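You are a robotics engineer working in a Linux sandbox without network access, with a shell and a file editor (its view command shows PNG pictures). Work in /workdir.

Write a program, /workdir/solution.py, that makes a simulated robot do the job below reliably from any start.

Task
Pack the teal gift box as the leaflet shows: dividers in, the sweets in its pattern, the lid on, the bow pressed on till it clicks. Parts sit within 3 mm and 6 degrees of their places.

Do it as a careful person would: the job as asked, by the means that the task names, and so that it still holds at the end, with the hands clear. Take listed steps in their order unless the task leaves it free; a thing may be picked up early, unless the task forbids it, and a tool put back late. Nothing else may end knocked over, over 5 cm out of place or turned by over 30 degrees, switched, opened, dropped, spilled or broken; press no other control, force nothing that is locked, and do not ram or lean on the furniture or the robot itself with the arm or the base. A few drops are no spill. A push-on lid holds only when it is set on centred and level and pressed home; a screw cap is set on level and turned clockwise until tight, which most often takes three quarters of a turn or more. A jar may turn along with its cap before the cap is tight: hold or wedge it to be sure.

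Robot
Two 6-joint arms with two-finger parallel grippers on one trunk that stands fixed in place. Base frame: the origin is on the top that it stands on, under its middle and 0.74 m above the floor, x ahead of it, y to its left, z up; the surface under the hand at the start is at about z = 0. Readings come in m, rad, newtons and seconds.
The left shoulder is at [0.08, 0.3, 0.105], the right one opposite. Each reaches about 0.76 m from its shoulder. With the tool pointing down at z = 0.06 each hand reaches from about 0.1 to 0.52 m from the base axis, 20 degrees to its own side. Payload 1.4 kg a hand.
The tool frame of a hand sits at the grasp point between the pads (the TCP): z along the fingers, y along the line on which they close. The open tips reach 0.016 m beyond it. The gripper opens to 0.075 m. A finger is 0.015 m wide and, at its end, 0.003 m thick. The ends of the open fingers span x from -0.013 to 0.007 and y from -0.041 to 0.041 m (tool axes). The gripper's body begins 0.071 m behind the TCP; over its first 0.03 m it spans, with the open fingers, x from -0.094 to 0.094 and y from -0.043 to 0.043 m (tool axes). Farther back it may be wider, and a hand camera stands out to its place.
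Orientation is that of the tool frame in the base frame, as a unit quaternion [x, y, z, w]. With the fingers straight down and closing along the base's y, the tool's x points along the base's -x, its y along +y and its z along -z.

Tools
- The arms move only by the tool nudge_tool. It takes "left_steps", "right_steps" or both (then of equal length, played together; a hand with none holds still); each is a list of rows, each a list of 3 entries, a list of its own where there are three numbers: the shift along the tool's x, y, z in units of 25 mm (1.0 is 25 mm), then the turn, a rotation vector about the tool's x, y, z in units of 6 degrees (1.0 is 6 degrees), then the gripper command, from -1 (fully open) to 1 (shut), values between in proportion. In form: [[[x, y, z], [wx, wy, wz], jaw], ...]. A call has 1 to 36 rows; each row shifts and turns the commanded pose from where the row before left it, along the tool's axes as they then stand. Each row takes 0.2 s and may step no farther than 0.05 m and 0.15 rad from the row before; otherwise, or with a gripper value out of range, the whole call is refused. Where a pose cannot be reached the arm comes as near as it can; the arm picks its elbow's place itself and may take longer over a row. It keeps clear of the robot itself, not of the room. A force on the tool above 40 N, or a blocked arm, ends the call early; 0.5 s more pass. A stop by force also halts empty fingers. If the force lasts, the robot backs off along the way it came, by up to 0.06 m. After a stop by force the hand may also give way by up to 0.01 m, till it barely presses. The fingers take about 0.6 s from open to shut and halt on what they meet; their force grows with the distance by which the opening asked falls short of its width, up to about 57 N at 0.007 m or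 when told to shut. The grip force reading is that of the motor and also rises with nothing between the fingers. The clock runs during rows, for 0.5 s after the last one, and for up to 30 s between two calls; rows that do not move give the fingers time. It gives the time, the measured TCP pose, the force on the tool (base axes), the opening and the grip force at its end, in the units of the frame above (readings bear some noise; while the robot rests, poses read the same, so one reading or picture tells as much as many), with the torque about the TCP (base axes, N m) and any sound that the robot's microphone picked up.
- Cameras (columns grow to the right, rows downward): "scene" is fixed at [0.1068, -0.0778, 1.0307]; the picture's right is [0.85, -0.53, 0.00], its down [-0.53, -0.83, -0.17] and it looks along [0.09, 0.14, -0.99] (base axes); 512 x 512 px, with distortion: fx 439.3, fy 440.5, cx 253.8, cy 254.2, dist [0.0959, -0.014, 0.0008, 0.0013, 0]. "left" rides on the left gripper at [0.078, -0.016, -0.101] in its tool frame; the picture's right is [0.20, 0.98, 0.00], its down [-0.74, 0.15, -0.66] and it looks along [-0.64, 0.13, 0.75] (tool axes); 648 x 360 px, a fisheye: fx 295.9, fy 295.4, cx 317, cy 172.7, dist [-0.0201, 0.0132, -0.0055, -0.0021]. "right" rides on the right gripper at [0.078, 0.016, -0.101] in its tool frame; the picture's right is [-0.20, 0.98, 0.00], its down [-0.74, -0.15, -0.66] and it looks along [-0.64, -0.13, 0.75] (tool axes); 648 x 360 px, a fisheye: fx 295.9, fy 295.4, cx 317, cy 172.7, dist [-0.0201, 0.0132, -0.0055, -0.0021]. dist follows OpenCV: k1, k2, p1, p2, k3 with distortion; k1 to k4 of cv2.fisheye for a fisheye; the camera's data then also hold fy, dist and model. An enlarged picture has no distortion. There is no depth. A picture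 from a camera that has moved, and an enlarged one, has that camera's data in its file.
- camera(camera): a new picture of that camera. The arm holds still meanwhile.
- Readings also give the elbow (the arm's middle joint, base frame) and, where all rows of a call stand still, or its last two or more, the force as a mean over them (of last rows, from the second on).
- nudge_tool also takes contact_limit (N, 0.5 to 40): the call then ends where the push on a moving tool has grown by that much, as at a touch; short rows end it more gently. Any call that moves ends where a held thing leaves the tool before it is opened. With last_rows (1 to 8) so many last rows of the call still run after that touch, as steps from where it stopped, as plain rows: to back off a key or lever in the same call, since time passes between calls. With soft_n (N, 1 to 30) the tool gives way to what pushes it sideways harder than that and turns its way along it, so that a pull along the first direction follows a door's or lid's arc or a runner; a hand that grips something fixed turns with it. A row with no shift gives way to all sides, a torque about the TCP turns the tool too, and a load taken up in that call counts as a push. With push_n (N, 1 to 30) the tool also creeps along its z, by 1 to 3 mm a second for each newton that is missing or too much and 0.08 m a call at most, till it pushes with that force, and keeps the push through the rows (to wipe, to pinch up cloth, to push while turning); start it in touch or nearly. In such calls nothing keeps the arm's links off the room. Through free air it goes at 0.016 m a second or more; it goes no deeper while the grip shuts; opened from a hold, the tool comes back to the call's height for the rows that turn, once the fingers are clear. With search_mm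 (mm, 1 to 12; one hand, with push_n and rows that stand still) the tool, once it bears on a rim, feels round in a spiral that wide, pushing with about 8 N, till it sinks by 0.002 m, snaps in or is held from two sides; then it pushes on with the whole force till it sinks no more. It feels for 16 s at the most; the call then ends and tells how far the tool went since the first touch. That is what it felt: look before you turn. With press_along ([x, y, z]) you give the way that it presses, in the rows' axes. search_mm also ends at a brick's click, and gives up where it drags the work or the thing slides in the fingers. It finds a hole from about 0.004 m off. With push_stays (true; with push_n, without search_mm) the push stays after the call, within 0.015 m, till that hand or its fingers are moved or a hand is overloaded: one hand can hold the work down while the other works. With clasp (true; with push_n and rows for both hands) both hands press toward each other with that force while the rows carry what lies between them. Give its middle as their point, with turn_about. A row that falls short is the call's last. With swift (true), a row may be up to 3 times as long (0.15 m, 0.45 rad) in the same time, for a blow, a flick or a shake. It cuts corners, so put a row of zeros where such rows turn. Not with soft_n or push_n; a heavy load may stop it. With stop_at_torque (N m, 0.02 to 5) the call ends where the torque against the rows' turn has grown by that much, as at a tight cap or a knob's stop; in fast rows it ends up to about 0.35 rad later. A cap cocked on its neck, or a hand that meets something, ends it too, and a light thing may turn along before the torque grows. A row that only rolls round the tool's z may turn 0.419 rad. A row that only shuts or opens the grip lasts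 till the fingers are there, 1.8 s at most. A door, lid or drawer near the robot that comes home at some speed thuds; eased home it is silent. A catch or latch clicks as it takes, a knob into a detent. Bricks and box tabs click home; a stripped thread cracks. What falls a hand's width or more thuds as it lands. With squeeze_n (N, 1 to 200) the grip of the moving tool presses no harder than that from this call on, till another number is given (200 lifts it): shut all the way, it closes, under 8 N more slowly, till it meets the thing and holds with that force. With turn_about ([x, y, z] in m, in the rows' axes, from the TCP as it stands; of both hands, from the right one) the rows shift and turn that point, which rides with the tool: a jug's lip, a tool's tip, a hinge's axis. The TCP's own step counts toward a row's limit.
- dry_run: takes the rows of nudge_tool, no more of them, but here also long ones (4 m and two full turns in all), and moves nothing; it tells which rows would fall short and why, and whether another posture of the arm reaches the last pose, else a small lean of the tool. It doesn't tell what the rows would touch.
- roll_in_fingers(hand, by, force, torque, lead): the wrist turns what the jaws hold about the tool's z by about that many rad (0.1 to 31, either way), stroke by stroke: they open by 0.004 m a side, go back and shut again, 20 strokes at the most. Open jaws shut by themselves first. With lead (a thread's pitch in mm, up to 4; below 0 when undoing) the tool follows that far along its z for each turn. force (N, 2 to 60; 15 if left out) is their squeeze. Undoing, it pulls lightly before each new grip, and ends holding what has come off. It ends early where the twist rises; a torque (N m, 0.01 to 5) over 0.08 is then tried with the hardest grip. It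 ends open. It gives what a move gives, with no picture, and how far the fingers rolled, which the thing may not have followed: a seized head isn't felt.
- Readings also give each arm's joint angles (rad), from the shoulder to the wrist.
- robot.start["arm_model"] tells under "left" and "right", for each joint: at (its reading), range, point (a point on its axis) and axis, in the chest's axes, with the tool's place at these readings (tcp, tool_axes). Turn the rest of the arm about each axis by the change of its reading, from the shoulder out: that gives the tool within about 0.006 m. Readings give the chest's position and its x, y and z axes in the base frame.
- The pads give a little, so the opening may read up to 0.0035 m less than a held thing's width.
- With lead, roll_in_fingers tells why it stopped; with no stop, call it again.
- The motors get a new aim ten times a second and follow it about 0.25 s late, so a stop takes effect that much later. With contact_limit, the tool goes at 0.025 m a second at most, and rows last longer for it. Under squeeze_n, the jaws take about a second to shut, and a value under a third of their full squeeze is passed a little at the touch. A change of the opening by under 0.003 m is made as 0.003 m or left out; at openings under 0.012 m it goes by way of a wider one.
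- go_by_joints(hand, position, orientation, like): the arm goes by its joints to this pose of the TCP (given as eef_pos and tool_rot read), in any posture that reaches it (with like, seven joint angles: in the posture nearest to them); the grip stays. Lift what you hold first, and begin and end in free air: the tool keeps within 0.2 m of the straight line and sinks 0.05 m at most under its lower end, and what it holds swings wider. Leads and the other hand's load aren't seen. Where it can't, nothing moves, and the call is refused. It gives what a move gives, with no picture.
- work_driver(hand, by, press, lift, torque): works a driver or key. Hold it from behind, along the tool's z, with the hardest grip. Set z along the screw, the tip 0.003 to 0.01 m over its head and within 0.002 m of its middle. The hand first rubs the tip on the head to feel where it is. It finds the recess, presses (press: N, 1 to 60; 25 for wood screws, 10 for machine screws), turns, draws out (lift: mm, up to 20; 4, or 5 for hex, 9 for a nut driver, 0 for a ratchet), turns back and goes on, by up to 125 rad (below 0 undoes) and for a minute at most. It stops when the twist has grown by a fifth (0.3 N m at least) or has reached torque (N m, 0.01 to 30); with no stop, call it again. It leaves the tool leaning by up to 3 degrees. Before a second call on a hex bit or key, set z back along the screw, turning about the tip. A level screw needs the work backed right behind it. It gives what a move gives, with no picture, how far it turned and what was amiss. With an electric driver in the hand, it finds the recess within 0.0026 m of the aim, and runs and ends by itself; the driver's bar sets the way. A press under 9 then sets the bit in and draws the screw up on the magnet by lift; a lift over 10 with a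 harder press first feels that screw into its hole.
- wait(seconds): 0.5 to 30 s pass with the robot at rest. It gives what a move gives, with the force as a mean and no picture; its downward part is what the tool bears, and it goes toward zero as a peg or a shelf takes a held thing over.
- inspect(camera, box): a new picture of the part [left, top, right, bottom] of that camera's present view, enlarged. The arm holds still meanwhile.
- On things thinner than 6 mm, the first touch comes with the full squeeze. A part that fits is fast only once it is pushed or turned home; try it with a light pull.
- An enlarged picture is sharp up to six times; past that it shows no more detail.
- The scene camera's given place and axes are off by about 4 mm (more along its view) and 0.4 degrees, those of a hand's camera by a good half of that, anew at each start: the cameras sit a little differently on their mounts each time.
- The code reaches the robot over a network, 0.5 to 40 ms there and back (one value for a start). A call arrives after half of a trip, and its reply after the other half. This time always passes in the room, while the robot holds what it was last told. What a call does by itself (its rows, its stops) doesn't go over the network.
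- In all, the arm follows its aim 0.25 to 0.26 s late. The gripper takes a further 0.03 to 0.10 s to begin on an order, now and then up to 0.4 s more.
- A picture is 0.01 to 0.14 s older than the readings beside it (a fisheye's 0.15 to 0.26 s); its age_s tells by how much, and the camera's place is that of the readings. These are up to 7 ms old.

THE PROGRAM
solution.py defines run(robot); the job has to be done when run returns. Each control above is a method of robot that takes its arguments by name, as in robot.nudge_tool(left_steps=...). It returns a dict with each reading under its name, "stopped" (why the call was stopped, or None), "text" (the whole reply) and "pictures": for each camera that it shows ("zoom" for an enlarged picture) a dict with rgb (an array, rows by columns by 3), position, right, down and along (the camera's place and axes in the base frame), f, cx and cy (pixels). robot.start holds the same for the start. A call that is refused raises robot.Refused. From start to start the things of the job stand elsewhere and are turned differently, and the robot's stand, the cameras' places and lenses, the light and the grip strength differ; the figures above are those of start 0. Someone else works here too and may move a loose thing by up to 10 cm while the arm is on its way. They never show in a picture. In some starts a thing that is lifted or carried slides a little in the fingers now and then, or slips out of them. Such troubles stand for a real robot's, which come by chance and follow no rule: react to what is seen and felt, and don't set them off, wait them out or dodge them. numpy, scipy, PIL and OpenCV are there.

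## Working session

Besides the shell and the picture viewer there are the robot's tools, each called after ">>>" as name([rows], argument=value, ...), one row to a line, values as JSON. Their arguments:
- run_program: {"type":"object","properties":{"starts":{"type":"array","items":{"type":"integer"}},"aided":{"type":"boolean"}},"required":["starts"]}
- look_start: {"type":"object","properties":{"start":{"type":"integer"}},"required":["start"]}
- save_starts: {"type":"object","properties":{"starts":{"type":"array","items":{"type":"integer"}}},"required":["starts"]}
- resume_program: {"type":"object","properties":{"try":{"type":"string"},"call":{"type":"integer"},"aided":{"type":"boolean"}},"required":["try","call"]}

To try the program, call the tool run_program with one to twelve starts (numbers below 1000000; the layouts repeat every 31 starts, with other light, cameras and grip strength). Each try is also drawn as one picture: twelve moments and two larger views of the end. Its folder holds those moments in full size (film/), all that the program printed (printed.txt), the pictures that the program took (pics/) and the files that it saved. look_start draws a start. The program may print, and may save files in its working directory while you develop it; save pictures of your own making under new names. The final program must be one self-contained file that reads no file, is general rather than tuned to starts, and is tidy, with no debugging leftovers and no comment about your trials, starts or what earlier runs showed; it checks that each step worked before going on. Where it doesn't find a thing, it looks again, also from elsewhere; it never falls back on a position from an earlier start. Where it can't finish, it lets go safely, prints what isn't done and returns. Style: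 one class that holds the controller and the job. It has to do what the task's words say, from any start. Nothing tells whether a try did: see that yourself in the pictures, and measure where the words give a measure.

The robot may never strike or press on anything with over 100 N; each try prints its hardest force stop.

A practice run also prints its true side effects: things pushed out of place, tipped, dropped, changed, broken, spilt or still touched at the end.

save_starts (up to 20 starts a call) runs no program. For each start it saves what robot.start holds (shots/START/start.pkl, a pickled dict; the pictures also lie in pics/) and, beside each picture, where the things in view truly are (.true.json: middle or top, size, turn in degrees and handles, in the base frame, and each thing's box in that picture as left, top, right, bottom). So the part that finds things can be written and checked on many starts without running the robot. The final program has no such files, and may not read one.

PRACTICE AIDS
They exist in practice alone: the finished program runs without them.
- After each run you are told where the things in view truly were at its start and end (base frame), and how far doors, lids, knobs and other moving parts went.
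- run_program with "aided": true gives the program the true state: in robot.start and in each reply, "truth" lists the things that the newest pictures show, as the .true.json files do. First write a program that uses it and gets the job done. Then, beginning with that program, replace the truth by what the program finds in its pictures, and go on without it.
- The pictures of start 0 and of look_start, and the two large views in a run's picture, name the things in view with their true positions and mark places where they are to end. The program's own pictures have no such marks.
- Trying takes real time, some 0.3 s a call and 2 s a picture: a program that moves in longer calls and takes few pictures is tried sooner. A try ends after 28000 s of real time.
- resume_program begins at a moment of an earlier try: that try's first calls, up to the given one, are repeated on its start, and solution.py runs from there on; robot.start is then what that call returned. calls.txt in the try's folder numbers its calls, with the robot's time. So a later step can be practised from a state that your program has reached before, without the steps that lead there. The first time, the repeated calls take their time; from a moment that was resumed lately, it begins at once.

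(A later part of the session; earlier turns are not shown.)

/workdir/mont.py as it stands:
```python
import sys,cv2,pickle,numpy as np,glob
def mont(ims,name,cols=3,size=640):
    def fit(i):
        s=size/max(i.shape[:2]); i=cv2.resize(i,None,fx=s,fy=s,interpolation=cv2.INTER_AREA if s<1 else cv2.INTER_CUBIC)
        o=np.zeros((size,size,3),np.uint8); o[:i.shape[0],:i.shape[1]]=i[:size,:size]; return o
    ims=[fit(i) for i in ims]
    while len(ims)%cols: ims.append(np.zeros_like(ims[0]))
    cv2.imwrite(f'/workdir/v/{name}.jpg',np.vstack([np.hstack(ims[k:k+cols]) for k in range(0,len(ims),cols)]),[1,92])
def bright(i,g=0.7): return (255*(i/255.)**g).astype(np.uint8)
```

```bash
cd /workdir && cat src/a_geom.py src/c_kin.py
```

```text
"""Packs the gift box: dividers, sweets, lid and bow, guided by the hand cameras."""
import itertools
from types import SimpleNamespace

import cv2
import numpy as np
from scipy import ndimage, optimize
from scipy.spatial import ConvexHull
from scipy.spatial.transform import Rotation

MM = 0.001
DEG = np.pi / 180
UP = np.array([0.0, 0.0, 1.0])


# ---------------------------------------------------------------- poses

def pose(position=(0, 0, 0), turn=(0, 0, 0)):
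    """A 4x4 pose from a position and a rotation vector or matrix."""
    T = np.eye(4)
    turn = np.array(turn, float)
    T[:3, :3] = turn if turn.ndim == 2 else cv2.Rodrigues(turn)[0]
    T[:3, 3] = position
    return T


def inv(T):
    return pose(-T[:3, :3].T @ T[:3, 3], T[:3, :3].T)


def apply(T, points):
    return np.asarray(points) @ T[:3, :3].T + T[:3, 3]


def rotvec(R):
    return Rotation.from_matrix(R[:3, :3]).as_rotvec()


def gap(A, B):
    """Shift and turn that lead from pose B to pose A, in their common frame."""
    return np.r_[A[:3, 3] - B[:3, 3], rotvec(A[:3, :3] @ B[:3, :3].T)]


def moved(T, step):
    """The pose T shifted and turned about its own origin, along the outer frame's axes."""
    step = np.r_[step, np.zeros(6 - len(step))]
    return pose(T[:3, 3] + step[:3], pose(turn=step[3:])[:3, :3] @ T[:3, :3])


def raised(T, height):
    return moved(T, UP * height)


def flat(x, y, yaw=0.0, z=0.0):
    return pose((x, y, z), UP * yaw)


def yaw_of(T):
    return np.arctan2(T[1, 0], T[0, 0])


def wrap(angle, period=2 * np.pi):
    return (angle + period / 2) % period - period / 2


def norm(v):
    return np.linalg.norm(v, axis=-1)


def unit(v):
    return v / np.maximum(norm(v), 1e-12)[..., None]


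# ---------------------------------------------------------------- cameras

def given_pose(picture):
    axes = np.column_stack([picture["right"], picture["down"], picture["along"]])
    return pose(picture["position"], Rotation.from_matrix(axes).as_matrix())


def lens_radius(picture, angle):
    """Distance from the picture's centre, in focal lengths, of a ray at this angle to the axis."""
    if picture.get("model") == "fisheye":
        k, a = picture["dist"], angle ** 2
        return angle * (1 + a * (k[0] + a * (k[1] + a * (k[2] + a * k[3]))))
    return np.tan(angle)


def radial_warp(picture, xy):
    if picture.get("model") != "radial":
        return xy
    k1, k2, p1, p2, k3 = picture["dist"]
    x, y = xy[..., 0], xy[..., 1]
    r = np.minimum(x * x + y * y, 1.5)
    gain = 1 + r * (k1 + r * (k2 + r * k3))
    return np.stack([x * gain + 2 * p1 * x * y + p2 * (r + 2 * x * x),
                     y * gain + 2 * p2 * x * y + p1 * (r + 2 * y * y)], -1)


def project(picture, points):
    """Pixels of points given in the camera's frame."""
    points = np.asarray(points, float)
    angle = np.minimum(np.arctan2(norm(points[..., :2]), points[..., 2]), 1.4)
    xy = radial_warp(picture, unit(points[..., :2]) * lens_radius(picture, angle)[..., None])
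    return xy * (picture["f"], picture.get("fy", picture["f"])) + (picture["cx"], picture["cy"])


def rays(picture, pixels):
    """Unit rays, in the camera's frame, through these pixels."""
    seen = np.asarray(pixels, float) - (picture["cx"], picture["cy"])
    seen = xy = seen / (picture["f"], picture.get("fy", picture["f"]))
    for _ in range(6 if picture.get("model") == "radial" else 0):
        xy = xy + seen - radial_warp(picture, xy)
    radius = norm(xy)
    angle = np.arctan(radius)
    for _ in range(5 if picture.get("model") == "fisheye" else 0):
        angle = np.minimum(angle + radius - lens_radius(picture, angle), 1.4)
    return np.concatenate([unit(xy) * np.sin(angle)[..., None], np.cos(angle)[..., None]], -1)


def in_view(picture, pixels, margin=0):
    height, width = picture["rgb"].shape[:2]
    u, v = pixels[..., 0], pixels[..., 1]
    inside = (u >= margin) & (v >= margin) & (u <= width - 1 - margin) & (v <= height - 1 - margin)
    if picture.get("model") == "fisheye":
        inside &= np.hypot(u - picture["cx"], v - picture["cy"]) < 0.48 * width - margin
    return inside


def on_plane(picture, camera, pixels, height):
    """Where the rays through these pixels meet a level plane."""
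    way = rays(picture, pixels) @ camera[:3, :3].T
    return camera[:3, 3] + way * ((height - camera[2, 3]) / np.minimum(way[..., 2], -1e-3))[..., None]


def sample(image, pixels):
    flat_pixels = np.asarray(pixels, np.float32).reshape(-1, 2)
    count = len(flat_pixels)
    grid = np.zeros((count // 1000 + 1, 1000, 2), np.float32)
    grid.reshape(-1, 2)[:count] = flat_pixels
    values = cv2.remap(image, grid, None, cv2.INTER_LINEAR, borderMode=cv2.BORDER_REPLICATE)
    return values.reshape((-1,) + image.shape[2:])[:count].reshape(pixels.shape[:-1] + image.shape[2:])


# ---------------------------------------------------------------- solids

def solid(corners):
    """The convex hull of these corners: its planes, its edges and the two planes at each edge."""
    corners = np.array(corners, float)
    hull = ConvexHull(corners)
    edges, sides = [], []
    for face, neighbours in enumerate(hull.neighbors):
        for k, other in enumerate(neighbours):
            if other > face and hull.equations[face, :3] @ hull.equations[other, :3] < 0.99999:
                edges.append(corners[np.delete(hull.simplices[face], k)])
                sides.append(hull.equations[[face, other]])
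    planes = hull.equations[np.unique(hull.equations.round(6), axis=0, return_index=True)[1]]
    return {"corners": corners[hull.vertices], "planes": planes,
            "edges": np.array(edges), "sides": np.array(sides)}


def placed(T, solids):
    back = inv(T)
    return [{"corners": apply(T, s["corners"]), "planes": s["planes"] @ back,
             "edges": apply(T, s["edges"]), "sides": s["sides"] @ back} for s in solids]


def corners_of(solids):
    return np.concatenate([s["corners"] for s in solids])


def veils(solids):
    """Solids in a camera's frame, drawn toward it so that they hide all that overlaps them."""
    return [solid(0.1 * s["corners"]) for s in solids]


def first_hit(solids, origin, ways):
    """How far each ray goes till it meets one of the solids (infinite where it meets none)."""
    best = np.full(len(ways), np.inf)
    for s in solids:
        slope = ways @ s["planes"][:, :3].T
        reach = -(s["planes"] @ np.r_[origin, 1]) / np.where(np.abs(slope) < 1e-12, 1e-12, slope)
        enter = np.where(slope < 0, reach, -np.inf).max(1)
        leave = np.where(slope < 0, np.inf, reach).min(1)
        best = np.where((enter < leave) & (enter > 0), np.minimum(best, enter), best)
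    return best


def shadow(picture, blockers):
    """A mask of the pixels that these solids, given in the camera's frame, hide or come close to."""
    height, width = picture["rgb"].shape[:2]
    pixels = np.stack(np.meshgrid(np.arange(2, width, 4), np.arange(2, height, 4)), -1)
    hidden = np.isfinite(first_hit(blockers, np.zeros(3), rays(picture, pixels).reshape(-1, 3)))
    hidden = ndimage.binary_dilation(hidden.reshape(pixels.shape[:2]))
    return cv2.resize(hidden.astype(np.uint8), (width, height), interpolation=cv2.INTER_NEAREST)


def outline(picture, T, solids, blockers=(), spacing=4.0, clear=3.0):
    """Visible outline of solids at pose T in the camera's frame; blockers are in that frame too.

    Returns points in the solids' frame and the outward normals in the picture.
    """
    eye = inv(T)[:3, 3]
    edges = []
    for s in solids:
        facing = s["sides"] @ np.r_[eye, 1] > 0
        edges.append(s["edges"][facing[:, 0] != facing[:, 1]])
    edges = np.concatenate(edges)
    length = norm(np.diff(project(picture, apply(T, edges)), axis=1)[:, 0])
    counts = np.clip(np.round(length / spacing), 1, 400).astype(int)
    index = np.repeat(np.arange(len(edges)), counts)
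    share = (np.arange(len(index)) - np.repeat(np.cumsum(counts) - counts, counts) + 0.5) / counts[index]
    way = edges[index, 1] - edges[index, 0]
    points = edges[index, 0] + way * share[:, None]
    pixels = project(picture, apply(T, points))
    keep = in_view(picture, pixels, 4)
    points, pixels, way = points[keep], pixels[keep], way[keep]
    normals = unit(project(picture, apply(T, points + 1e-4 * unit(way))) - pixels)[:, ::-1] * (1, -1)

    def covered(offset):
        return np.isfinite(first_hit(solids, eye, rays(picture, pixels + offset * normals) @ T[:3, :3]))

    ahead, behind = covered(0.15), covered(-0.15)
    normals[ahead] *= -1
    keep = (ahead != behind) & ~covered(clear)
    depth = norm(points - eye)
    for offset in (-clear, 0, clear):
        keep &= first_hit(blockers, np.zeros(3), rays(picture, pixels + offset * normals)) > depth
    return points[keep], normals[keep]


# ---------------------------------------------------------------- arm kinematics

JOINTS = [0, 1, 3, 4, 5, 6]


def make_chain(model, chest):
    """The six moving joints of an arm in the base frame."""
    axes = Rotation.from_matrix(np.array(model["tool_axes"]).T).as_matrix()
    return {"at": np.array(model["at"])[JOINTS], "range": np.array(model["range"])[JOINTS],
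            "points": apply(chest, np.array(model["point"])[JOINTS]),
            "axes": unit(np.array(model["axis"])[JOINTS]) @ chest[:3, :3].T,
            "tool": chest @ pose(model["tcp"], axes)}


def forward(chain, angles):
    """The tool's pose, and each joint's point and axis, at these joint angles."""
    R, shift = np.eye(3), np.zeros(3)
    points, axes = np.empty((6, 3)), np.empty((6, 3))
    for k, turn in enumerate(chain["axes"] * (angles - chain["at"])[:, None]):
        points[k], axes[k] = R @ chain["points"][k] + shift, R @ chain["axes"][k]
        R = R @ cv2.Rodrigues(turn)[0]
        shift = points[k] - R @ chain["points"][k]
    return pose(shift, R) @ chain["tool"], points, axes


def jacobian(T, points, axes):
    return np.vstack([np.cross(axes, T[:3, 3] - points).T, axes.T])


def solve_angles(chain, goal, angles=None):
    """Joint angles that put the tool at the goal, or None where it is too far off."""
    if angles is None:
        way, known = goal[:2, 3] - chain["points"][0, :2], chain["tool"][:2, 3] - chain["points"][0, :2]
        swing = wrap(np.arctan2(way[1], way[0]) - np.arctan2(known[1], known[0]))
        angles = np.array([chain["at"][0] + swing * chain["axes"][0, 2], 0.2, 1.7, 1.1, np.pi / 2, 0.0])
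        angles[5] = gap(goal, forward(chain, angles)[0])[3:] @ forward(chain, angles)[2][5]
    for _ in range(25):
        T, points, axes = forward(chain, angles)
        error = gap(goal, T)
        if norm(error) < 2e-5:
            return np.r_[angles[:5], wrap(angles[5])]
        J = jacobian(T, points, axes)
        step = np.linalg.solve(J.T @ J + 1e-6 * np.eye(6), J.T @ error)
        angles = angles + step * min(1.0, 0.6 / np.abs(step).max())
    return None


def joint_room(chain, angles):
    """How far the joint nearest to a limit is from it; a nearly straight elbow counts as one."""
    if angles is None:
        return -1.0
    room = np.minimum(angles - chain["range"][:, 0], chain["range"][:, 1] - angles)
    return min(room.min(), 0.5 * (angles[2] - 0.45))


def pointing_down(position, yaw, lean=0.0):
    """A tool that points down with its camera looking toward yaw, leant so the tips point that way."""
    return pose(position, UP * yaw) @ pose(turn=(0, np.pi - lean, 0))
```

```bash
cd /workdir && cat src/d_parts.py src/e_find.py; cat dev.py; cat sm.sh odd.sh lg.sh
```

```text
# ---------------------------------------------------------------- the parts and the hand

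def slab(*levels):
    """A solid through level rectangles, each given as half length, half width and height in mm."""
    return solid([(i * a * MM, j * b * MM, z * MM) for a, b, z in levels for i in (-1, 1) for j in (-1, 1)])


def lathe(levels, sides=20):
    """A round solid through level circles, each given as radius and height in mm."""
    turns = np.arange(sides) * 2 * np.pi / sides
    return solid([(r * MM * np.cos(a), r * MM * np.sin(a), z * MM) for r, z in levels for a in turns])


def upright(profile, thickness):
    """A plate that stands on the x axis, from the corners (x, z) of its face in mm."""
    return solid([(x * MM, side * thickness / 2 * MM, z * MM) for x, z in profile for side in (-1, 1)])


def divider_shape(half, notches, notched_up):
    """A divider, with its origin in the middle of its lower edge."""
    cuts = [-half] + [x + side * 1.9 for x in notches for side in (-1, 1)] + [half]
    pieces = [[(-half + 1.2, 0), (half - 1.2, 0), (half, 1.2), (half, 9), (-half, 9), (-half, 1.2)]]
    for a, b in zip(cuts[::2], cuts[1::2]):
        bevels = [(1.2, 16.8) if abs(x) == half else (1.7, 15.0) for x in (a, b)]
        pieces.append([(a, 8), (b, 8), (b, bevels[1][1]), (b - bevels[1][0], 18),
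                       (a + bevels[0][0], 18), (a, bevels[0][1])])
    return [upright([(x, z if notched_up else 18 - z) for x, z in piece], 3.0) for piece in pieces]


def loop_ring(count, width, profile):
    """Ribbon loops in a ring, from the corners (radius, height) of a loop's side view in mm."""
    return [placed(flat(0, 0, 2 * np.pi * k / count), [upright(profile, width)])[0] for k in range(count)]


def wire_frame(half_length, half_width, height):
    """The four thin lines of a level rectangle, given in mm."""
    return [placed(flat(x * MM, y * MM), [slab((a, b, height - 0.15), (a, b, height + 0.15))])[0] for side in (-1, 1)
            for x, y, a, b in ((side * half_length, 0, 0.15, half_width), (0, side * half_width, half_length, 0.15))]


def finger_shapes(opening, margin=0.0):
    """Both fingers in the tool frame, grown by a margin in mm."""
    levels = [(15.8 + margin, -5.5, 0.0, 2.85), (-12, -25, 0.25, 7.55), (-38, -47, 2.3, 18.4)]
    if margin:
        levels.append((-50, -57, 3.2, 23.0))
    return [solid([(x * MM, side * (opening / 2 + y * MM), z * MM) for z, back, inner, outer in pair
                   for x in (6.3 + margin, back - margin) for y in (inner - margin, outer + margin)])
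            for pair in zip(levels, levels[1:]) for side in (-1, 1)]


PALM = placed(pose((-0.023, 0, 0)), [slab((37, 90, -42), (37, 90, -70)), slab((37, 50, -70), (37, 50, -200))])
BOX = [slab((101, 77.5, 0), (101.5, 78, 0.5), (101.5, 78, 4), (101, 77.5, 4.5)),
       slab((96.5, 73.1, 1), (96.5, 73.1, 23.6), (95, 71.55, 26))]
DIVIDERS = {"long": divider_shape(92.0, (-47, 0, 47), True), "short": divider_shape(68.5, (-23.5, 23.5), False)}
SWEET = [lathe([(14.7 * np.cos(a), 14.2 + 14.9 * np.sin(a)) for a in np.radians([-20, 0, 18, 36, 54, 70, 85])]),
         lathe([(13.0, 0.0), (16.8, 10.3)])]
STUD = [lathe([(9, 38.1), (9, 52), (7.55, 54.2)], 12)]
LID_LINES = wire_frame(100.2, 76.85, 37.3) + wire_frame(100.15, 76.65, 2.0)
BOW = (loop_ring(8, 10.0, [(4, 3.7), (19.1, 7), (20.2, 7.2), (21.4, 8.2), (22.2, 9.8), (22.5, 11.5), (22.1, 13),
                           (21.3, 13.8), (20.1, 13.7)])
       + loop_ring(6, 8.5, [(3, 13.4), (16.3, 22.7), (16.9, 23.6), (16.8, 25.2), (16.2, 27.2), (15.1, 29),
                            (13.9, 30.2), (12.9, 30.3), (12.3, 29.4)])
       + [lathe([(12.2, 0), (14.5, 1.7), (9, 13)])])
CAMERA_HOUSING = placed(pose((0.07, 0, 0)), [slab((25, 35, -87), (25, 35, -130))])
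HAND_CORNERS = MM * np.array([(10, 66, -42), (10, -66, -42), (-50, 60, -42), (-50, -60, -42), (97, -16, -87)])
BOX_WALLS = [placed(flat(x * MM, y * MM), [slab((a, b, 0), (a, b, 26))])[0]
             for x, y, a, b in ((94.5, 0, 2, 73), (-94.5, 0, 2, 73), (0, 71, 96.5, 2), (0, -71, 96.5, 2))]
POLE = [slab((50, 50, 0), (50, 50, 90))]
FINGER_TIP = 0.0158
BALL = 0.0142
FLOOR = 0.005
FLANGE = 0.0045
LID_TOP = 0.038
PITCH = 0.047
PATTERN = ["CKPC", "KPPK", "CPKC"]
FLAVOURS = {"C": "chocolate", "K": "coconut", "P": "pink"}


# ---------------------------------------------------------------- finding things anywhere on the table

TABLE = (np.array([0.0, -0.62]), np.array([0.60, 0.68]))


def top_view(pictures, height, cell, bounds=TABLE):
    """Pictures laid flat on a level plane, the sharpest on top: rows run along y, columns along x."""
    xs, ys = (np.arange(low, high, cell) for low, high in zip(*bounds))
    points = np.stack(np.broadcast_arrays(xs[None], ys[:, None], height), -1)
    rgb, sharpness = np.zeros(points.shape, np.uint8), np.zeros(points.shape[:2])
    for picture in pictures:
        local = apply(inv(picture["camera"]), points[::4, ::4])
        pixels, depth = (cv2.resize(a, None, fx=4, fy=4)[2:len(ys) + 2, 2:len(xs) + 2]
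                         for a in (np.pad(b, ((0, 1), (0, 1), (0, 0)), "edge").astype(np.float32)
                                   for b in (project(picture, local), local)))
        sharp = picture["f"] / norm(depth) ** 2 * in_view(picture, pixels, 2) * (depth[..., 2] > 0.3 * norm(depth))
        if "hidden" in picture:
            sharp *= cv2.remap(picture["hidden"], pixels, None, cv2.INTER_NEAREST) == 0
        better = sharp > sharpness
        rgb[better] = cv2.remap(picture["rgb"], pixels, None, cv2.INTER_LINEAR)[better]
        sharpness[better] = sharp[better]
    seen = sharpness > 0
    rgb[~seen] = np.median(rgb[seen], axis=0) if seen.any() else 0
    return {"rgb": rgb, "seen": seen, "points": points + np.r_[cell / 2, cell / 2, 0], "cell": cell}


def stencil(view, yaw, half_length, half_width, size):
    """A square mask that shows a rectangle of this size in mm, turned by yaw."""
    steps = np.arange(-size, size + 1) * view["cell"] / MM
    x, y = np.meshgrid(steps, steps)
    along, across = x * np.cos(yaw) + y * np.sin(yaw), y * np.cos(yaw) - x * np.sin(yaw)
    inside = np.minimum(half_length - np.abs(along), half_width - np.abs(across))
    return np.clip(inside * MM / view["cell"] + 0.5, 0, 1).astype(np.float32)


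def patches(view, mask, close, trim, least):
    """The patches of a mask that lie wholly in view, each with its middle, size in mm and yaw.

    Gaps up to twice close are filled first, and then strands up to twice trim are dropped.
    """
    mask = mask.astype(np.uint8)
    for operation, radius in ((cv2.MORPH_CLOSE, close), (cv2.MORPH_OPEN, trim)):
        disc = cv2.getStructuringElement(cv2.MORPH_ELLIPSE, (2 * radius + 1,) * 2)
        mask = cv2.morphologyEx(mask, operation, disc)
    labels, _ = ndimage.label(mask)
    fringe = ndimage.binary_dilation(~view["seen"], iterations=3, border_value=1)
    found = []
    for label, window in enumerate(ndimage.find_objects(labels), 1):
        inside = labels[window] == label
        if inside.sum() >= least and not fringe[window][inside].any():
            points = view["points"][window][inside][:, :2]
            middle, sizes, angle = cv2.minAreaRect((points / MM).astype(np.float32))
            found.append(SimpleNamespace(
                middle=np.array(middle) * MM, length=max(sizes), width=min(sizes), area=inside.sum(),
                yaw=(angle + 90 * (sizes[1] > sizes[0])) * DEG))
    return found


def round_patches(view, mask, close, trim, low, high):
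    """Middles of the patches that a round thing makes, also seen at a slant; the roundest first."""
    found = [p for p in patches(view, mask, close, trim, 0.5 * low ** 2)
             if low < p.width < high and p.length < 2.6 * p.width and p.area > 0.65 * p.length * p.width]
    return [p.middle for p in sorted(found, key=lambda p: p.length / p.width)]


def find_box(pictures):
    """The pose at which the box's rim best suits the teal in the pictures."""
    view = top_view(pictures, 0.015, 3 * MM)
    teal = (tint(view, "veiled teal") > 0).astype(np.float32)
    best = (0.25, [])
    for yaw in np.arange(0, np.pi, 3 * DEG):
        inner, outer, around = (stencil(view, yaw, 99 + k, 75.5 + k, 50) for k in (-10, 0, 12))
        rim, ring = outer - inner, around - outer
        score = cv2.filter2D(teal, -1, rim / rim.sum() - ring / ring.sum(), borderType=cv2.BORDER_CONSTANT)
        spot = np.unravel_index(score.argmax(), score.shape)
        if score[spot] > best[0]:
            best = (score[spot], [flat(*view["points"][spot][:2], yaw)])
    return {"box": best[1]}


def find_dividers(pictures):
    view = top_view(pictures, 0.019, MM)
    streaks = patches(view, tint(view, "gold") > 0, 3, 0, 300)
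    return {kind: [flat(*p.middle, p.yaw, 0.008) for p in streaks
                   if -10 < p.length - length < 28 and p.width < 34 and p.area > 2.4 * p.length]
            for kind, length in (("long", 184), ("short", 137))}


def find_lid(pictures):
    """The lid is clear, so it is found by its gold stud."""
    view = top_view(pictures, 0.041, MM)
    return {"lid": [flat(*xy) for xy in round_patches(view, tint(view, "gold") > 0, 3, 1, 10, 25)]}


def find_bow(pictures):
    view = top_view(pictures, 0.012, MM)
    return {"bow": [flat(*xy) for xy in round_patches(view, tint(view, "red") > 0, 4, 5, 38, 60)]}


def find_sweets(pictures, bounds=TABLE):
    """Sweets are round patches that are dark brown, pink or speckled."""
    view = top_view(pictures, 0.018, MM, bounds)
    red, green, blue = np.moveaxis(cv2.GaussianBlur(view["rgb"].astype(np.float32), (0, 0), 1.5), 2, 0)
    other = (tint(view, "teal") > 0) | (tint(view, "gold") > 0)
    pink = ((red - green) / (red + green + 12) > 0.17) & (blue > np.maximum(0.92 * green, 0.36 * red))
    pink &= red > 0.7 * np.median(red)
    dark = (green < 0.42 * np.median(green)) & (red > green) & (red < 2.2 * green) & ~pink
    shade = np.log(view["rgb"].sum(2, dtype=np.float32) + 30)
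    grain = cv2.medianBlur(np.abs(shade - cv2.medianBlur(shade, 5)), 5)
    speckled = (grain > max(0.012, 2.5 * np.median(grain[view["seen"]]))) & ~dark & ~pink & ~other
    speckled &= green > 0.6 * np.median(green)
    dark &= green < 0.6 * cv2.medianBlur(view["rgb"][..., 1], 71)
    find_sweets.view = dict(view, masks=[dark, speckled, pink])  #dev
    return {kind: [flat(*xy, 0, 0.004) for xy in round_patches(view, mask, 2, 7, 21, 40)]
            for kind, mask in (("chocolate", dark), ("coconut", speckled), ("pink", pink))}


def flavour_at(picture, middle):
    """The flavour of the sweet whose ball has this middle in the camera's frame."""
    spots = np.stack(np.meshgrid(*[np.linspace(-7, 7, 15) * MM] * 2, 0), -1) + middle
    red, green, blue = np.median(sample(tint(picture, "rgb"), project(picture, spots)).reshape(-1, 3), axis=0)
    light = np.percentile(picture["rgb"][..., 1], 75)
    flavour_at.last = (red, green, blue, light)  #dev
    if red < 0.55 * light and blue < 0.95 * green:
        return "chocolate"
    return "pink" if red > 1.45 * green else "coconut"


# ---------------------------------------------------------------- the leaflet's steps

def part_kind(name, finder, places, **traits):
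    """How a kind of part is found, seen, held and set down. Lengths among the traits are in mm.

    marks: solids that a hand's camera fits, with their colour and whether they need a close-up;
    turns: how many turned poses are alike where it is taken and where it is put; holds: the x and yaw
    at which the fingers may take it; tips: their height on it; width: what a sound grip reads;
    opening, parting: of the fingers before and after; entry: the straight way down to its place;
    radius: what a turn's error acts on; leeway: how far from its place it may seem, sideways and upward.
    """
    usual = {"holds": [(0, 0)], "squeeze": 200, "radius": 0, "presses": (), "travel": 95, "yaw_step": None,
             "slender": False, "leeway": (2.4, 3), "found_within": spread((5, 5, 0.5), 0.1),
             "lands_within": spread(1.5, (0.3, 1, 1))}
    return SimpleNamespace(name=name, finder=finder, places=places, shape=traits["marks"][0][0], **{**usual, **traits})


def divider_kind(name, half, offsets, places):
    return part_kind(name, find_dividers, places, marks=[(DIVIDERS[name], "gold", False)], slender=True, turns=(2, 2),
                     holds=[(x, 0) for x in offsets], tips=7, width=(0.3, 6), opening=24, parting=16, top=18, entry=27,
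                     radius=half, leeway=(5, 5), found_within=spread((7, 5, 0.4), (0.3, 0.3, 2)),
                     held_within=spread((1, 0.1, 0.6), (0.2, 0.4, 0.15)), slides_within=spread((6, 0.3, 5), (0.5, 6, 0.5)))


def sweet_kind(flavour):
    cells = [flat((column - 1.5) * PITCH, (1 - row) * PITCH, 0, FLOOR) for row, letters in enumerate(PATTERN)
             for column, letter in enumerate(letters) if FLAVOURS[letter] == flavour]
    return part_kind(flavour, find_sweets, cells, marks=[(SWEET, "rough", True)], turns=(24, 24), tips=14,
                     width=(23, 29.5), opening=46, parting=34, squeeze=3, top=29.5, entry=26,
                     lands_within=spread((2, 2, 0.3), 0.1), held_within=spread((1, 0.3, 1), 0.2),
                     slides_within=spread((4, 0.5, 4), 0.2))


STEPS = [
    divider_kind("long", 92, (-35, 35, 72), [flat(0, side * PITCH / 2, 0, FLOOR) for side in (-1, 1)]),
    divider_kind("short", 68, (-9, 37), [flat(k * PITCH, 0, np.pi / 2, FLOOR) for k in (0, -1, 1)]),
    sweet_kind("chocolate"), sweet_kind("coconut"), sweet_kind("pink"),
    part_kind("lid", find_lid, [flat(0, 0, 0, FLANGE)], marks=[(STUD, "gold", True), (LID_LINES, "trim", False)],
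              turns=(2, 2), holds=[(0, yaw) for yaw in range(15, 180, 30)], yaw_step=5, tips=41, width=(13, 22),
              opening=40, parting=34, top=54, entry=33, radius=100, presses=(10,), travel=115,
              held_within=spread(1, 1), slides_within=spread(4, 4)),
    part_kind("bow", find_bow, [flat(0, 0, 0, FLANGE + LID_TOP)], marks=[(BOW, "red", True)],
              turns=(2, 2), holds=[(0, yaw) for yaw in range(0, 180, 45)], yaw_step=15, tips=4, width=(36, 50),
              opening=64, parting=60, top=30, entry=34, presses=(12, 17, 23, 30), travel=105,
              held_within=spread((1, 0.7, 1), 1.5), slides_within=spread((4, 2, 4), 6))]


import pickle,time,traceback
np.set_printoptions(precision=1,suppress=True,linewidth=200)
NOTES=[];LOG=[]
class Rec:
    def __init__(s,robot):
        s._r=robot;s.start=robot.start;s.Refused=robot.Refused;s.calls=[];s.truth={};s._keep('start',{},robot.start)
    def _keep(s,name,k,r):
        t=r.get('text','')
        if 'heard' in t: LOG.append('%d SOUND %s'%(len(s.calls),r.get('heard','?? '+t[t.index('heard'):][:40])))
        d={a:b for a,b in r.items() if a!='pictures'}
        for c,p in r.get('pictures',{}).items(): p['id']='%03d_%s'%(len(s.calls),c)
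        d['pictures']={c:{a:b for a,b in p.items() if a!='rgb'} for c,p in r.get('pictures',{}).items()}
        s.calls.append((name,k,d));s.last=r
    def __getattr__(s,name):
        f=getattr(s._r,name)
        def g(**k):
            r=f(**k);s._keep(name,k,r);return r
        return g
def _note(self,tag,**k):
    n=len(self.robot.calls)-1;line=''
    if 'pictures' in k: k['pictures']=[p['id'] for p in k['pictures']]
    if tag=='fit':
        f=k['fit'];d=step_of(inv(k['guess'])@f['pose'])
        line='%s %s share %.2f n %d d %s %s sd %s'%(k['colour'],k['pictures'][0],f['share'],f['count'],d[:3]*1e3,d[3:]/DEG,np.sqrt(np.diag(k['prior']))[:3]*1e3)
        k['solids']=[s['corners'].astype(np.float32) for s in k['solids']];k['blockers']=[s['corners'].astype(np.float32) for s in k['blockers']]
    else: line=' '.join('%s=%s'%(a,('%s %s'%(b[:3,3]*1e3,rotvec(b)/DEG) if getattr(b,'shape',0)==(4,4) else round(float(b),3) if isinstance(b,(float,np.floating)) else b)) for a,b in k.items())
    k['box']=self.estimate('box') if 'box' in self.anchors else None
    if tag=='check' and 'truth' in self.robot.last:
        tr=self.robot.last['truth'];b=[t for t in tr if 'box' in t['name']]
        if b:
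            B=flat(*b[0]['centre'][:2],b[0]['yaw']*DEG)
            if abs(wrap(yaw_of(B)-yaw_of(k['box'])))>2: B=B@flat(0,0,np.pi)
            e=apply(inv(k['box']),self.estimate('part')[:3,3]);L=[apply(inv(B),t['centre']) for t in tr if self.kind.name in t['name']]
            if L: line+=' est %s true %s'%(e*1e3,min(L,key=lambda x:norm(x-e))*1e3)
    NOTES.append((n,tag,k));LOG.append('%d t%.0f %s %s'%(n,self.reading['t'],tag,line))
GiftBoxPacker.note=_note
def run(robot):
    rec=Rec(robot);t=time.time();p=None
    try:
        p=GiftBoxPacker(rec);(experiment if 'experiment' in globals() else GiftBoxPacker.pack)(p)
    except Exception: print(traceback.format_exc()[-120:]);LOG.append(traceback.format_exc())
    if type(robot).__name__!='Fake':
        pickle.dump((rec.calls,NOTES,p and p.state),open('log.pkl','wb'));open('log.txt','w').write('\n'.join(LOG)+'\n')
    print('real %.0f s cpu %.0f'%(time.time()-t,time.process_time()))
    return p
#!/bin/bash
# one line per plan
W=170 ./lg.sh $1 ${2:-0} ${3:-99999} ' search| fit | settle| flavour ok=True| creep' | sed -E 's/ part=.*//; s/ t[0-9]+ / /; s/kind=//; s/hand=//; s/ grasp=.*source=(\[[^]]*\]).*/ \1/; s/ F=\[.*//; s/held held=(\[[^]]*\]).*/H\1/; s/down miss=/D/; s/grip opening=/G/; s/ F=([0-9.]+) held=.*//; s/check miss=/C/; s/ opening=/ o/; s/failed fetched=/FAIL /; s/cost=//; s/ est .* true / T/; s/ tilt=([0-9]+\.?[0-9]?)[0-9]*/ \1/; s/pressed miss=/P/; s/clicked=//; s/displaced slot=/~/; s/ share=/ /' | awk '/ plan /{$2="";printf "\n%s",$0;next}{$1="";printf "|%s",$0}' | sed 's/| /|/g; s/  / /g' | cut -c1-${WW:-230}; echo
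#!/bin/bash
# only the plans that did not go straight through
for s in "${@:2}"; do echo == $s; WW=2000 ./sm.sh $1_start$s | sed -E "s/stopped why=None text=\['[a-z]+ hand out of reach, approached as far as the arm can: row [0-9]+ \(row [0-9]+: ([^;]*);[^|]*/REACH \1/g; s/ text=\[[^|]*//g" | grep -vE "^[0-9]+ [a-z]+[^|]*\|D[^|]*\|G[^|]*\|H[^|]*\|D[^|]*\|((P|SOUND)[^|]*\|)*C[^|]*$|^\|calibrated sighted=6[^|]*$|^$" | cut -c1-${WW:-260}; done
#!/bin/bash
# lg.sh run from to : compact log
awk -v a=${2:-0} -v b=${3:-99999} '$1>=a && $1<=b' runs/$1/log.txt | sed -E 's/ sd \[.*//; s/[0-9]+_(zoom|left|right) //; s/ +/ /g; s/\[ /[/g; s/ \]/]/g' | grep -vE "${4:-NOTHING}" | cut -c1-${W:-200}
```

```bash
cd /workdir && cat src/b_fit.py; cat off.py; cat build.py; cat tr.py
```

```text
# ---------------------------------------------------------------- fitting outlines

def tint(picture, name):
    """A map that is above zero where the picture has this colour."""
    maps = picture.setdefault("maps", {})
    if name not in maps:
        rgb = picture["rgb"].astype(np.float32)
        red, green, blue = np.moveaxis(cv2.GaussianBlur(rgb, (0, 0), 0.7), 2, 0)
        if name == "rgb":
            maps[name] = rgb
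        elif name == "teal":
            maps[name] = (0.6 * green + 0.4 * blue - red) / (green + red + 12) - 0.13
        elif name == "veiled teal":
            teal = tint(picture, "teal")
            maps[name] = 2 * (teal - np.median(teal[(teal < -0.05) & (green >= np.median(green))]) - 0.06)
        elif name == "gold":
            maps[name] = np.minimum((green - blue) / (green + blue + 20) - 0.27,
                                    (green - 0.62 * red) / (red + 12))
        elif name == "red":
            maps[name] = (red - np.maximum(green, blue)) / (red + green + 12) - 0.36
        elif name == "trim":
            maps[name] = 0.5 * np.log((red + 10) * (green + 10) / (blue + 10) ** 2)
        elif name == "dark":
            maps[name] = -np.log(red + green + 10)
        elif name == "rough":
            shade = np.log(red + green + blue + 60)
            grain = np.abs(shade - cv2.GaussianBlur(shade, (0, 0), 1.5))
            maps[name] = 0.25 * np.log(cv2.GaussianBlur(grain, (0, 0), 1.5) + 0.006)
    return maps[name]


def find_edges(picture, colour, pixels, normals, reach):
    """Per point, the offset along its normal at which the colour ends (nan where it does not)."""
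    if colour in ("rough", "trim"):
        return (find_borders if colour == "rough" else find_lines)(picture, pixels, normals, reach)
    steps = np.arange(-reach - 2, reach + 2.1, 0.5)
    spots = pixels[:, None] + normals[:, None] * steps[:, None]
    along = normals[:, ::-1] * (1, -1)
    profile = sample(tint(picture, colour), spots)
    drop = profile[:, :-7] - profile[:, 7:]
    middle = steps[3:-4] + 0.25
    if colour == "dark":
        ends = (drop > 0.2) & (drop >= 0.6 * drop.max(1, keepdims=True))
    else:
        ends = (drop > 0.08) & (profile[:, :-7] > -0.07) & (profile[:, 7:] < -0.04)
    ends &= drop >= ndimage.maximum_filter1d(np.where(ends, drop, 0), 5, axis=1)
    offset = middle[np.where(ends, np.abs(middle), 1e6).argmin(1)]
    window = np.arange(-2.5, 2.6, 0.5)
    for _ in range(2):
        spots = pixels[:, None] + normals[:, None] * (offset[:, None] + window)[..., None]
        rgb = sum(sample(tint(picture, "rgb"), spots + k * along[:, None]) for k in (-1, 0, 1))
        inside, outside = rgb[:, :2].mean(1), rgb[:, -2:].mean(1)
        contrast = inside - outside
        if colour != "dark":
            grey = unit(outside + 1)
            contrast = contrast - 0.8 * grey * (contrast * grey).sum(1, keepdims=True)
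        share = ((rgb - outside[:, None]) * contrast[:, None]).sum(2)
        share /= np.maximum(((inside - outside) * contrast).sum(1), 1)[:, None]
        offset = offset + np.clip(0.5 * np.clip(share, -0.1, 1.1).sum(1) - 2.75, -1.5, 1.5)
    good = ends.any(1) & in_view(picture, pixels + normals * offset[:, None], 3)
    return np.where(good, offset, np.nan)


def find_borders(picture, pixels, normals, reach):
    """Like find_edges for a thing of any colour: the nearest sharp step with a smooth outside."""
    steps = np.arange(-reach - 1.5, reach + 8.1, 0.5)
    spots = pixels[:, None] + normals[:, None] * steps[:, None]
    along = normals[:, None, ::-1] * (1, -1)
    shade = np.log(sum(sample(tint(picture, "rgb"), spots + k * along) for k in (-1, 0, 1)) + 60)
    slope = norm(shade[:, 4:] - shade[:, :-4])
    peak = slope[:, 1:-13]
    outside = np.max([slope[:, 7 + k:slope.shape[1] - 7 + k] for k in range(8)], axis=0)
    ends = (peak > 0.07) & (peak >= slope[:, :-14]) & (peak > slope[:, 2:-12]) & (outside < 0.4 * peak)
    bend = np.minimum(slope[:, :-14] - 2 * peak + slope[:, 2:-12], -1e-6)
    middle = steps[3:-15] + np.where(ends, 0.25 * (slope[:, :-14] - slope[:, 2:-12]) / bend, 0)
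    best = np.where(ends, np.abs(middle), 1e6).argmin(1)
    return np.where(ends.any(1), middle[np.arange(len(best)), best], np.nan)


def find_lines(picture, pixels, normals, reach):
    """Like find_edges for the middle of the nearest thin line that is yellower than both its sides."""
    steps = np.arange(-reach - 4.5, reach + 4.6, 0.5)
    spots = pixels[:, None] + normals[:, None] * steps[:, None]
    along = normals[:, None, ::-1] * (1, -1)
    profile = np.mean([sample(tint(picture, "trim"), spots + k * along) for k in range(-4, 5, 2)], axis=0)
    profile = ndimage.gaussian_filter1d(profile, 1.2, axis=1)
    peak, before, after = profile[:, 9:-9], profile[:, 8:-10], profile[:, 10:-8]
    sides = np.maximum(*(np.minimum(profile[:, k:k - 18], profile[:, k + 2:k - 16]) for k in (1, 15)))
    lines = (peak - sides > 0.012) & (peak >= before) & (peak > after)
    middle = steps[9:-9] + np.where(lines, 0.25 * (before - after) / np.minimum(before - 2 * peak + after, -1e-9), 0)
    best = np.where(lines, np.abs(middle), 1e6).argmin(1)
    return np.where(lines.any(1), middle[np.arange(len(best)), best], np.nan)


def spread(shift, turn):
    """Covariance of a pose from its deviations in mm and degrees (one or three of each)."""
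    return np.diag(np.r_[np.ones(3) * shift * MM, np.ones(3) * turn * DEG] ** 2)


def step_of(T):
    return np.r_[T[:3, 3], rotvec(T)]


def stepped(T, step):
    return T @ pose(step[:3], step[3:])


def pixel_slopes(picture, T, points, normals):
    """How far each point moves along its normal for each small step of the pose T."""
    base = project(picture, apply(T, points))
    moves = [project(picture, apply(stepped(T, 1e-5 * e), points)) - base for e in np.eye(6)]
    return np.stack([(m * normals).sum(1) for m in moves], 1) / 1e-5


def fit_outline(pictures, solids, colour, guess, covariance, blockers=()):
    """Pose of solids in the frame of a camera, from the edges of their colour in its pictures.

    Distances are in pixels of the first picture, which is the widest.
    """
    T = search_outline(pictures[0], solids, colour, guess, covariance, blockers)[1]
    slender = np.ptp(corners_of(solids)[:, 1]) < 5 * MM
    prior = np.linalg.inv(covariance)
    information, share, count = np.zeros((6, 6)), 0.0, 0
    grain = 2.5 if colour == "rough" else 1.0
    for reach in grain * np.array([8, 5, 3, 2]):
        if slender and reach == 3:
            T = search_lengthwise(pictures[0], solids, colour, T, (inv(T) @ guess)[0, 3], covariance[0, 0] ** 0.5, blockers)
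        found, expected = [], 0
        for picture in pictures:
            zoom = picture["f"] / pictures[0]["f"]
            points, normals = outline(picture, T, solids, blockers, 4.0 * zoom ** 0.5)
            if len(points) < 3:
                continue
            pixels = project(picture, apply(T, points))
            offset = find_edges(picture, colour, pixels, normals, reach * zoom)
            good = np.isfinite(offset)
            expected += len(points)
            aims = pixels[good] + normals[good] * offset[good, None]
            found.append((picture, points[good], normals[good], aims, zoom ** 0.5))
        if sum(len(f[1]) for f in found) < 6:
            return SimpleNamespace(pose=guess, share=0.0, count=0, information=np.zeros((6, 6)))
        for scale in np.array([0.6, 0.4, 0.25, 0.2]) * reach:
            slopes = np.concatenate([pixel_slopes(p, T, x, n) / z for p, x, n, _, z in found])
            miss = np.concatenate([((a - project(p, apply(T, x))) * n).sum(1) / z for p, x, n, a, z in found])
            weight = 1 / (1 + (miss / scale) ** 2) ** 2 / (0.6 + 0.5 * scale) ** 2
            information = slopes.T @ (slopes * weight[:, None])
            pull = slopes.T @ (weight * miss) - prior @ step_of(inv(guess) @ T)
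            T = stepped(T, np.linalg.solve(information + prior, pull))
        count = int((np.abs(miss) < grain).sum())
        share = count / expected
    return SimpleNamespace(pose=T, share=share, count=count, information=information)


def search_outline(picture, solids, colour, guess, covariance, blockers=(), tries=3000):
    """The score and pose, among those that the covariance allows, whose outline suits the picture best."""
    random = np.random.default_rng(1)
    shade, inward = tint(picture, colour), 1.5
    if colour == "trim":
        shade, inward = 4 * shade, 0
    elif colour not in ("dark", "rough"):
        shade = np.clip(shade, -0.1, 0.1) * 2
    root, centre, T, score = np.linalg.cholesky(covariance), np.zeros(6), guess, np.zeros(1)
    for width, blur in ((1.0, 2.0), (0.5, 1.5), (0.25, 1.0), (0.1, 0.7)):
        points, normals = outline(picture, T, solids, blockers, 6.0)
        if len(points) < 6:
            break
        keep = random.permutation(len(points))[:120]
        points, normals = points[keep], normals[keep]
        base = project(picture, apply(T, points))
        slopes = np.stack([project(picture, apply(stepped(T, 1e-5 * e), points)) - base for e in np.eye(6)])
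        draws = random.normal(size=(tries, 6)) * width * random.uniform(0.3, 1.3, (tries, 1))
        draws[0] = 0
        pixels = base + np.tensordot(draws @ root.T, slopes / 1e-5, 1)
        soft = cv2.GaussianBlur(shade, (0, 0), blur)
        drop = sample(soft, pixels - inward * blur * normals) - sample(soft, pixels + (1.5 if inward else 4) * blur * normals)
        score = (np.clip(drop, -0.1, 0.3) * in_view(picture, pixels)).mean(1)
        score -= 0.001 * ((draws + centre) ** 2).sum(1)
        centre = centre + draws[np.argmax(score)]
        T = stepped(guess, root @ centre)
    return score.max(), T


def search_lengthwise(picture, solids, colour, T, expected, deviation, blockers):
    """The pose T of a thin plate, slid along its x to where it covers most of its colour.

    Seen along its length, such a plate shows too little of its ends for the edges to tell that.
    """
    reach = min(3 * deviation + MM, 0.03)
    half, thickness, height = corners_of(solids).max(0)
    grid = np.meshgrid(np.arange(-half - reach, half + reach, 0.7 * MM) + expected,
                       np.array([-0.6, 0.6]) * thickness, np.linspace(0.1, 0.95, 6) * height)
    points = apply(T, np.stack(grid, -1).reshape(-1, 3))
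    points = points[in_view(picture, project(picture, points), 2)]
    points = points[first_hit(blockers, np.zeros(3), unit(points)) > norm(points)]
    shade = tint(picture, colour)
    ground = cv2.morphologyEx(cv2.GaussianBlur(shade, (0, 0), 2.5), cv2.MORPH_OPEN, np.ones((71, 71), np.uint8))
    worth = np.clip(sample(shade - np.maximum(ground, -0.17), project(picture, points)) / 0.04 - 2, -1, 1)
    shifts = np.linspace(-reach, reach, 2 * int(reach / (0.7 * MM)) + 1)
    scores = [worth[np.isfinite(first_hit(solids, inv(T)[:3, 3] - (expected + shift, 0, 0), unit(points) @ T[:3, :3]))].sum()
              for shift in shifts]
    search_lengthwise.last = (shifts, np.array(scores))  #dev
    return T @ pose((expected + shifts[np.argmax(scores - 3 * (shifts / deviation) ** 2)], 0, 0))
import pickle,cv2,sys,json,glob,numpy as np
from mont import *
exec(open('/workdir/solution.py').read())
class Fake:
    replay=1
    class Refused(Exception): pass
    def __init__(s,start): s.start=start
def packer(i): return GiftBoxPacker(Rec(Fake(pickle.load(open(f'/workdir/shots/{i}/start.pkl','rb')))))
def load(run): return pickle.load(open(f'/workdir/runs/{run}/log.pkl','rb'))
def picfile(run,calls,id):
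    ids=['%03d_%s'%(i,c) for i,x in enumerate(calls) for c in sorted(x[2]['pictures'])]
    fs=sorted(glob.glob(f'/workdir/runs/{run}/pics/*.png'),key=lambda f:(int(f.split('/')[-1].split('_')[0]),f))
    assert len(fs)==len(ids),(len(fs),len(ids))
    return fs[ids.index(id)]
def pic(run,calls,id,shift=True):
    n,c=id.split('_');p=dict(calls[int(n)][2]['pictures'][c]);p['rgb']=cv2.imread(picfile(run,calls,id))[...,::-1].copy()
    if shift: p['cx']-=.5;p['cy']-=.5
    return p
def overlay(p,T,solids,blockers=(),im=None,col=(0,255,0),s=1):
    if im is None: im=cv2.resize(bright(p['rgb'][...,::-1]),None,fx=s,fy=s,interpolation=cv2.INTER_CUBIC)
    P,N=outline(p,T,solids,blockers)
    for u in project(p,apply(T,P)): cv2.circle(im,tuple(np.round(((u+.5)*s-.5)*16).astype(int).tolist()),14,col,-1,cv2.LINE_AA,4)
    return im
def showfits(run,ns,name='a',cols=3,size=640,which=-1):
    calls,notes,_=load(run);ims={}
    for n,tag,k in notes:
        if tag=='fit' and n in ns:
            id=k['pictures'][which];p=pic(run,calls,id);S=[solid(c) for c in k['solids']];B=[solid(c) for c in k['blockers']]
            im=overlay(p,k['guess'],S,B,ims.get(id),(255,80,0));ims[id]=overlay(p,k['fit']['pose'],S,B,im)
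    for id,im in ims.items(): cv2.putText(im,id,(5,20),0,.7,(255,255,255),2)
    mont(list(ims.values()),name,cols,size)
def showpics(run,ns,name='a',cols=3,size=640):
    ims=[];calls=load(run)[0]
    for n in ns:
        for c in calls[n][2]['pictures']:
            im=bright(cv2.imread(picfile(run,calls,'%03d_%s'%(n,c))));cv2.putText(im,str(n),(5,20),0,.7,(255,255,255),2);ims.append(im)
    mont(ims,name,cols,size)
def jpic(run,id):
    p=json.load(open(f'/workdir/runs/{run}/pics/{id}.json'));p['rgb']=cv2.imread(f'/workdir/runs/{run}/pics/{id}.png')[...,::-1].copy();p['cx']-=.5;p['cy']-=.5;return p
def getfit(run,n,colour=None,i=-1):
    calls,notes,_=load(run);k=[k for m,tag,k in notes if m==n and tag=='fit' and colour in(None,k['colour'])][i]
    return k,[pic(run,calls,id) for id in k['pictures']],[solid(c) for c in k['solids']],[solid(c) for c in k['blockers']]
def zoomfit(run,n,colour=None,s=3,i=-1,T=None,S=None):
    k,P,S0,B=getfit(run,n,colour,i);p=P[-1];T=k['fit']['pose'] if T is None else T;S=S or S0
    im=overlay(p,T,S,B,s=s);u=project(p,apply(T,outline(p,T,S,B)[0]))
    if not len(u): return im
    c=(u.min(0)+u.max(0))/2;h=max(np.ptp(u,axis=0).max()/2+15,40)
    return cv2.getRectSubPix(im,(int(2*h*s),)*2,tuple((c*s).tolist()))
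import sys,glob
src=''.join(open(f).read() for f in sorted(glob.glob('/workdir/src/*.py')))
if sys.argv[1:]==['final']:
    src=''.join(l for l in src.splitlines(True) if '#dev' not in l)
else:
    src+=open('/workdir/dev.py').read()+''.join(open(f).read() for f in sys.argv[1:])
compile(src,'solution.py','exec');open('/workdir/solution.py','w').write(src);print(len(src.splitlines()),'lines')
exec(open('off.py').read())
np.set_printoptions(precision=1,suppress=True,linewidth=200)
run,a,b,hand=sys.argv[1],int(sys.argv[2]),int(sys.argv[3]),sys.argv[4]
calls=load(run)[0]
for n in range(a,min(b+1,len(calls))):
    name,k,r=calls[n]
    if name=='nudge_tool':
        R=Rotation.from_quat(r[hand+'_tool_rot']).as_matrix()
        print(n,len(k.get(hand+'_steps',[])),k.get('push_n',''),np.array(r[hand+'_eef_pos'])*1e3,'z',R[:,2].round(2).tolist(),'yaw %.0f'%np.degrees(np.arctan2(-R[1,0],-R[0,0])),'F',r[hand+'_force'],'o %.1f'%(r[hand+'_opening']*1e3),r['stopped'] or '',r.get('heard',''),[l[:110] for l in r['text'].split('\n') if 'reach' in l or 'would' in l] or '')
    elif 'truth' in r and len(sys.argv)>5:
        print(n,'  truth',[((np.array(t['centre'])*1e3).round().tolist(),round(t['yaw'])) for t in r['truth'] if sys.argv[5] in t['name']])
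```

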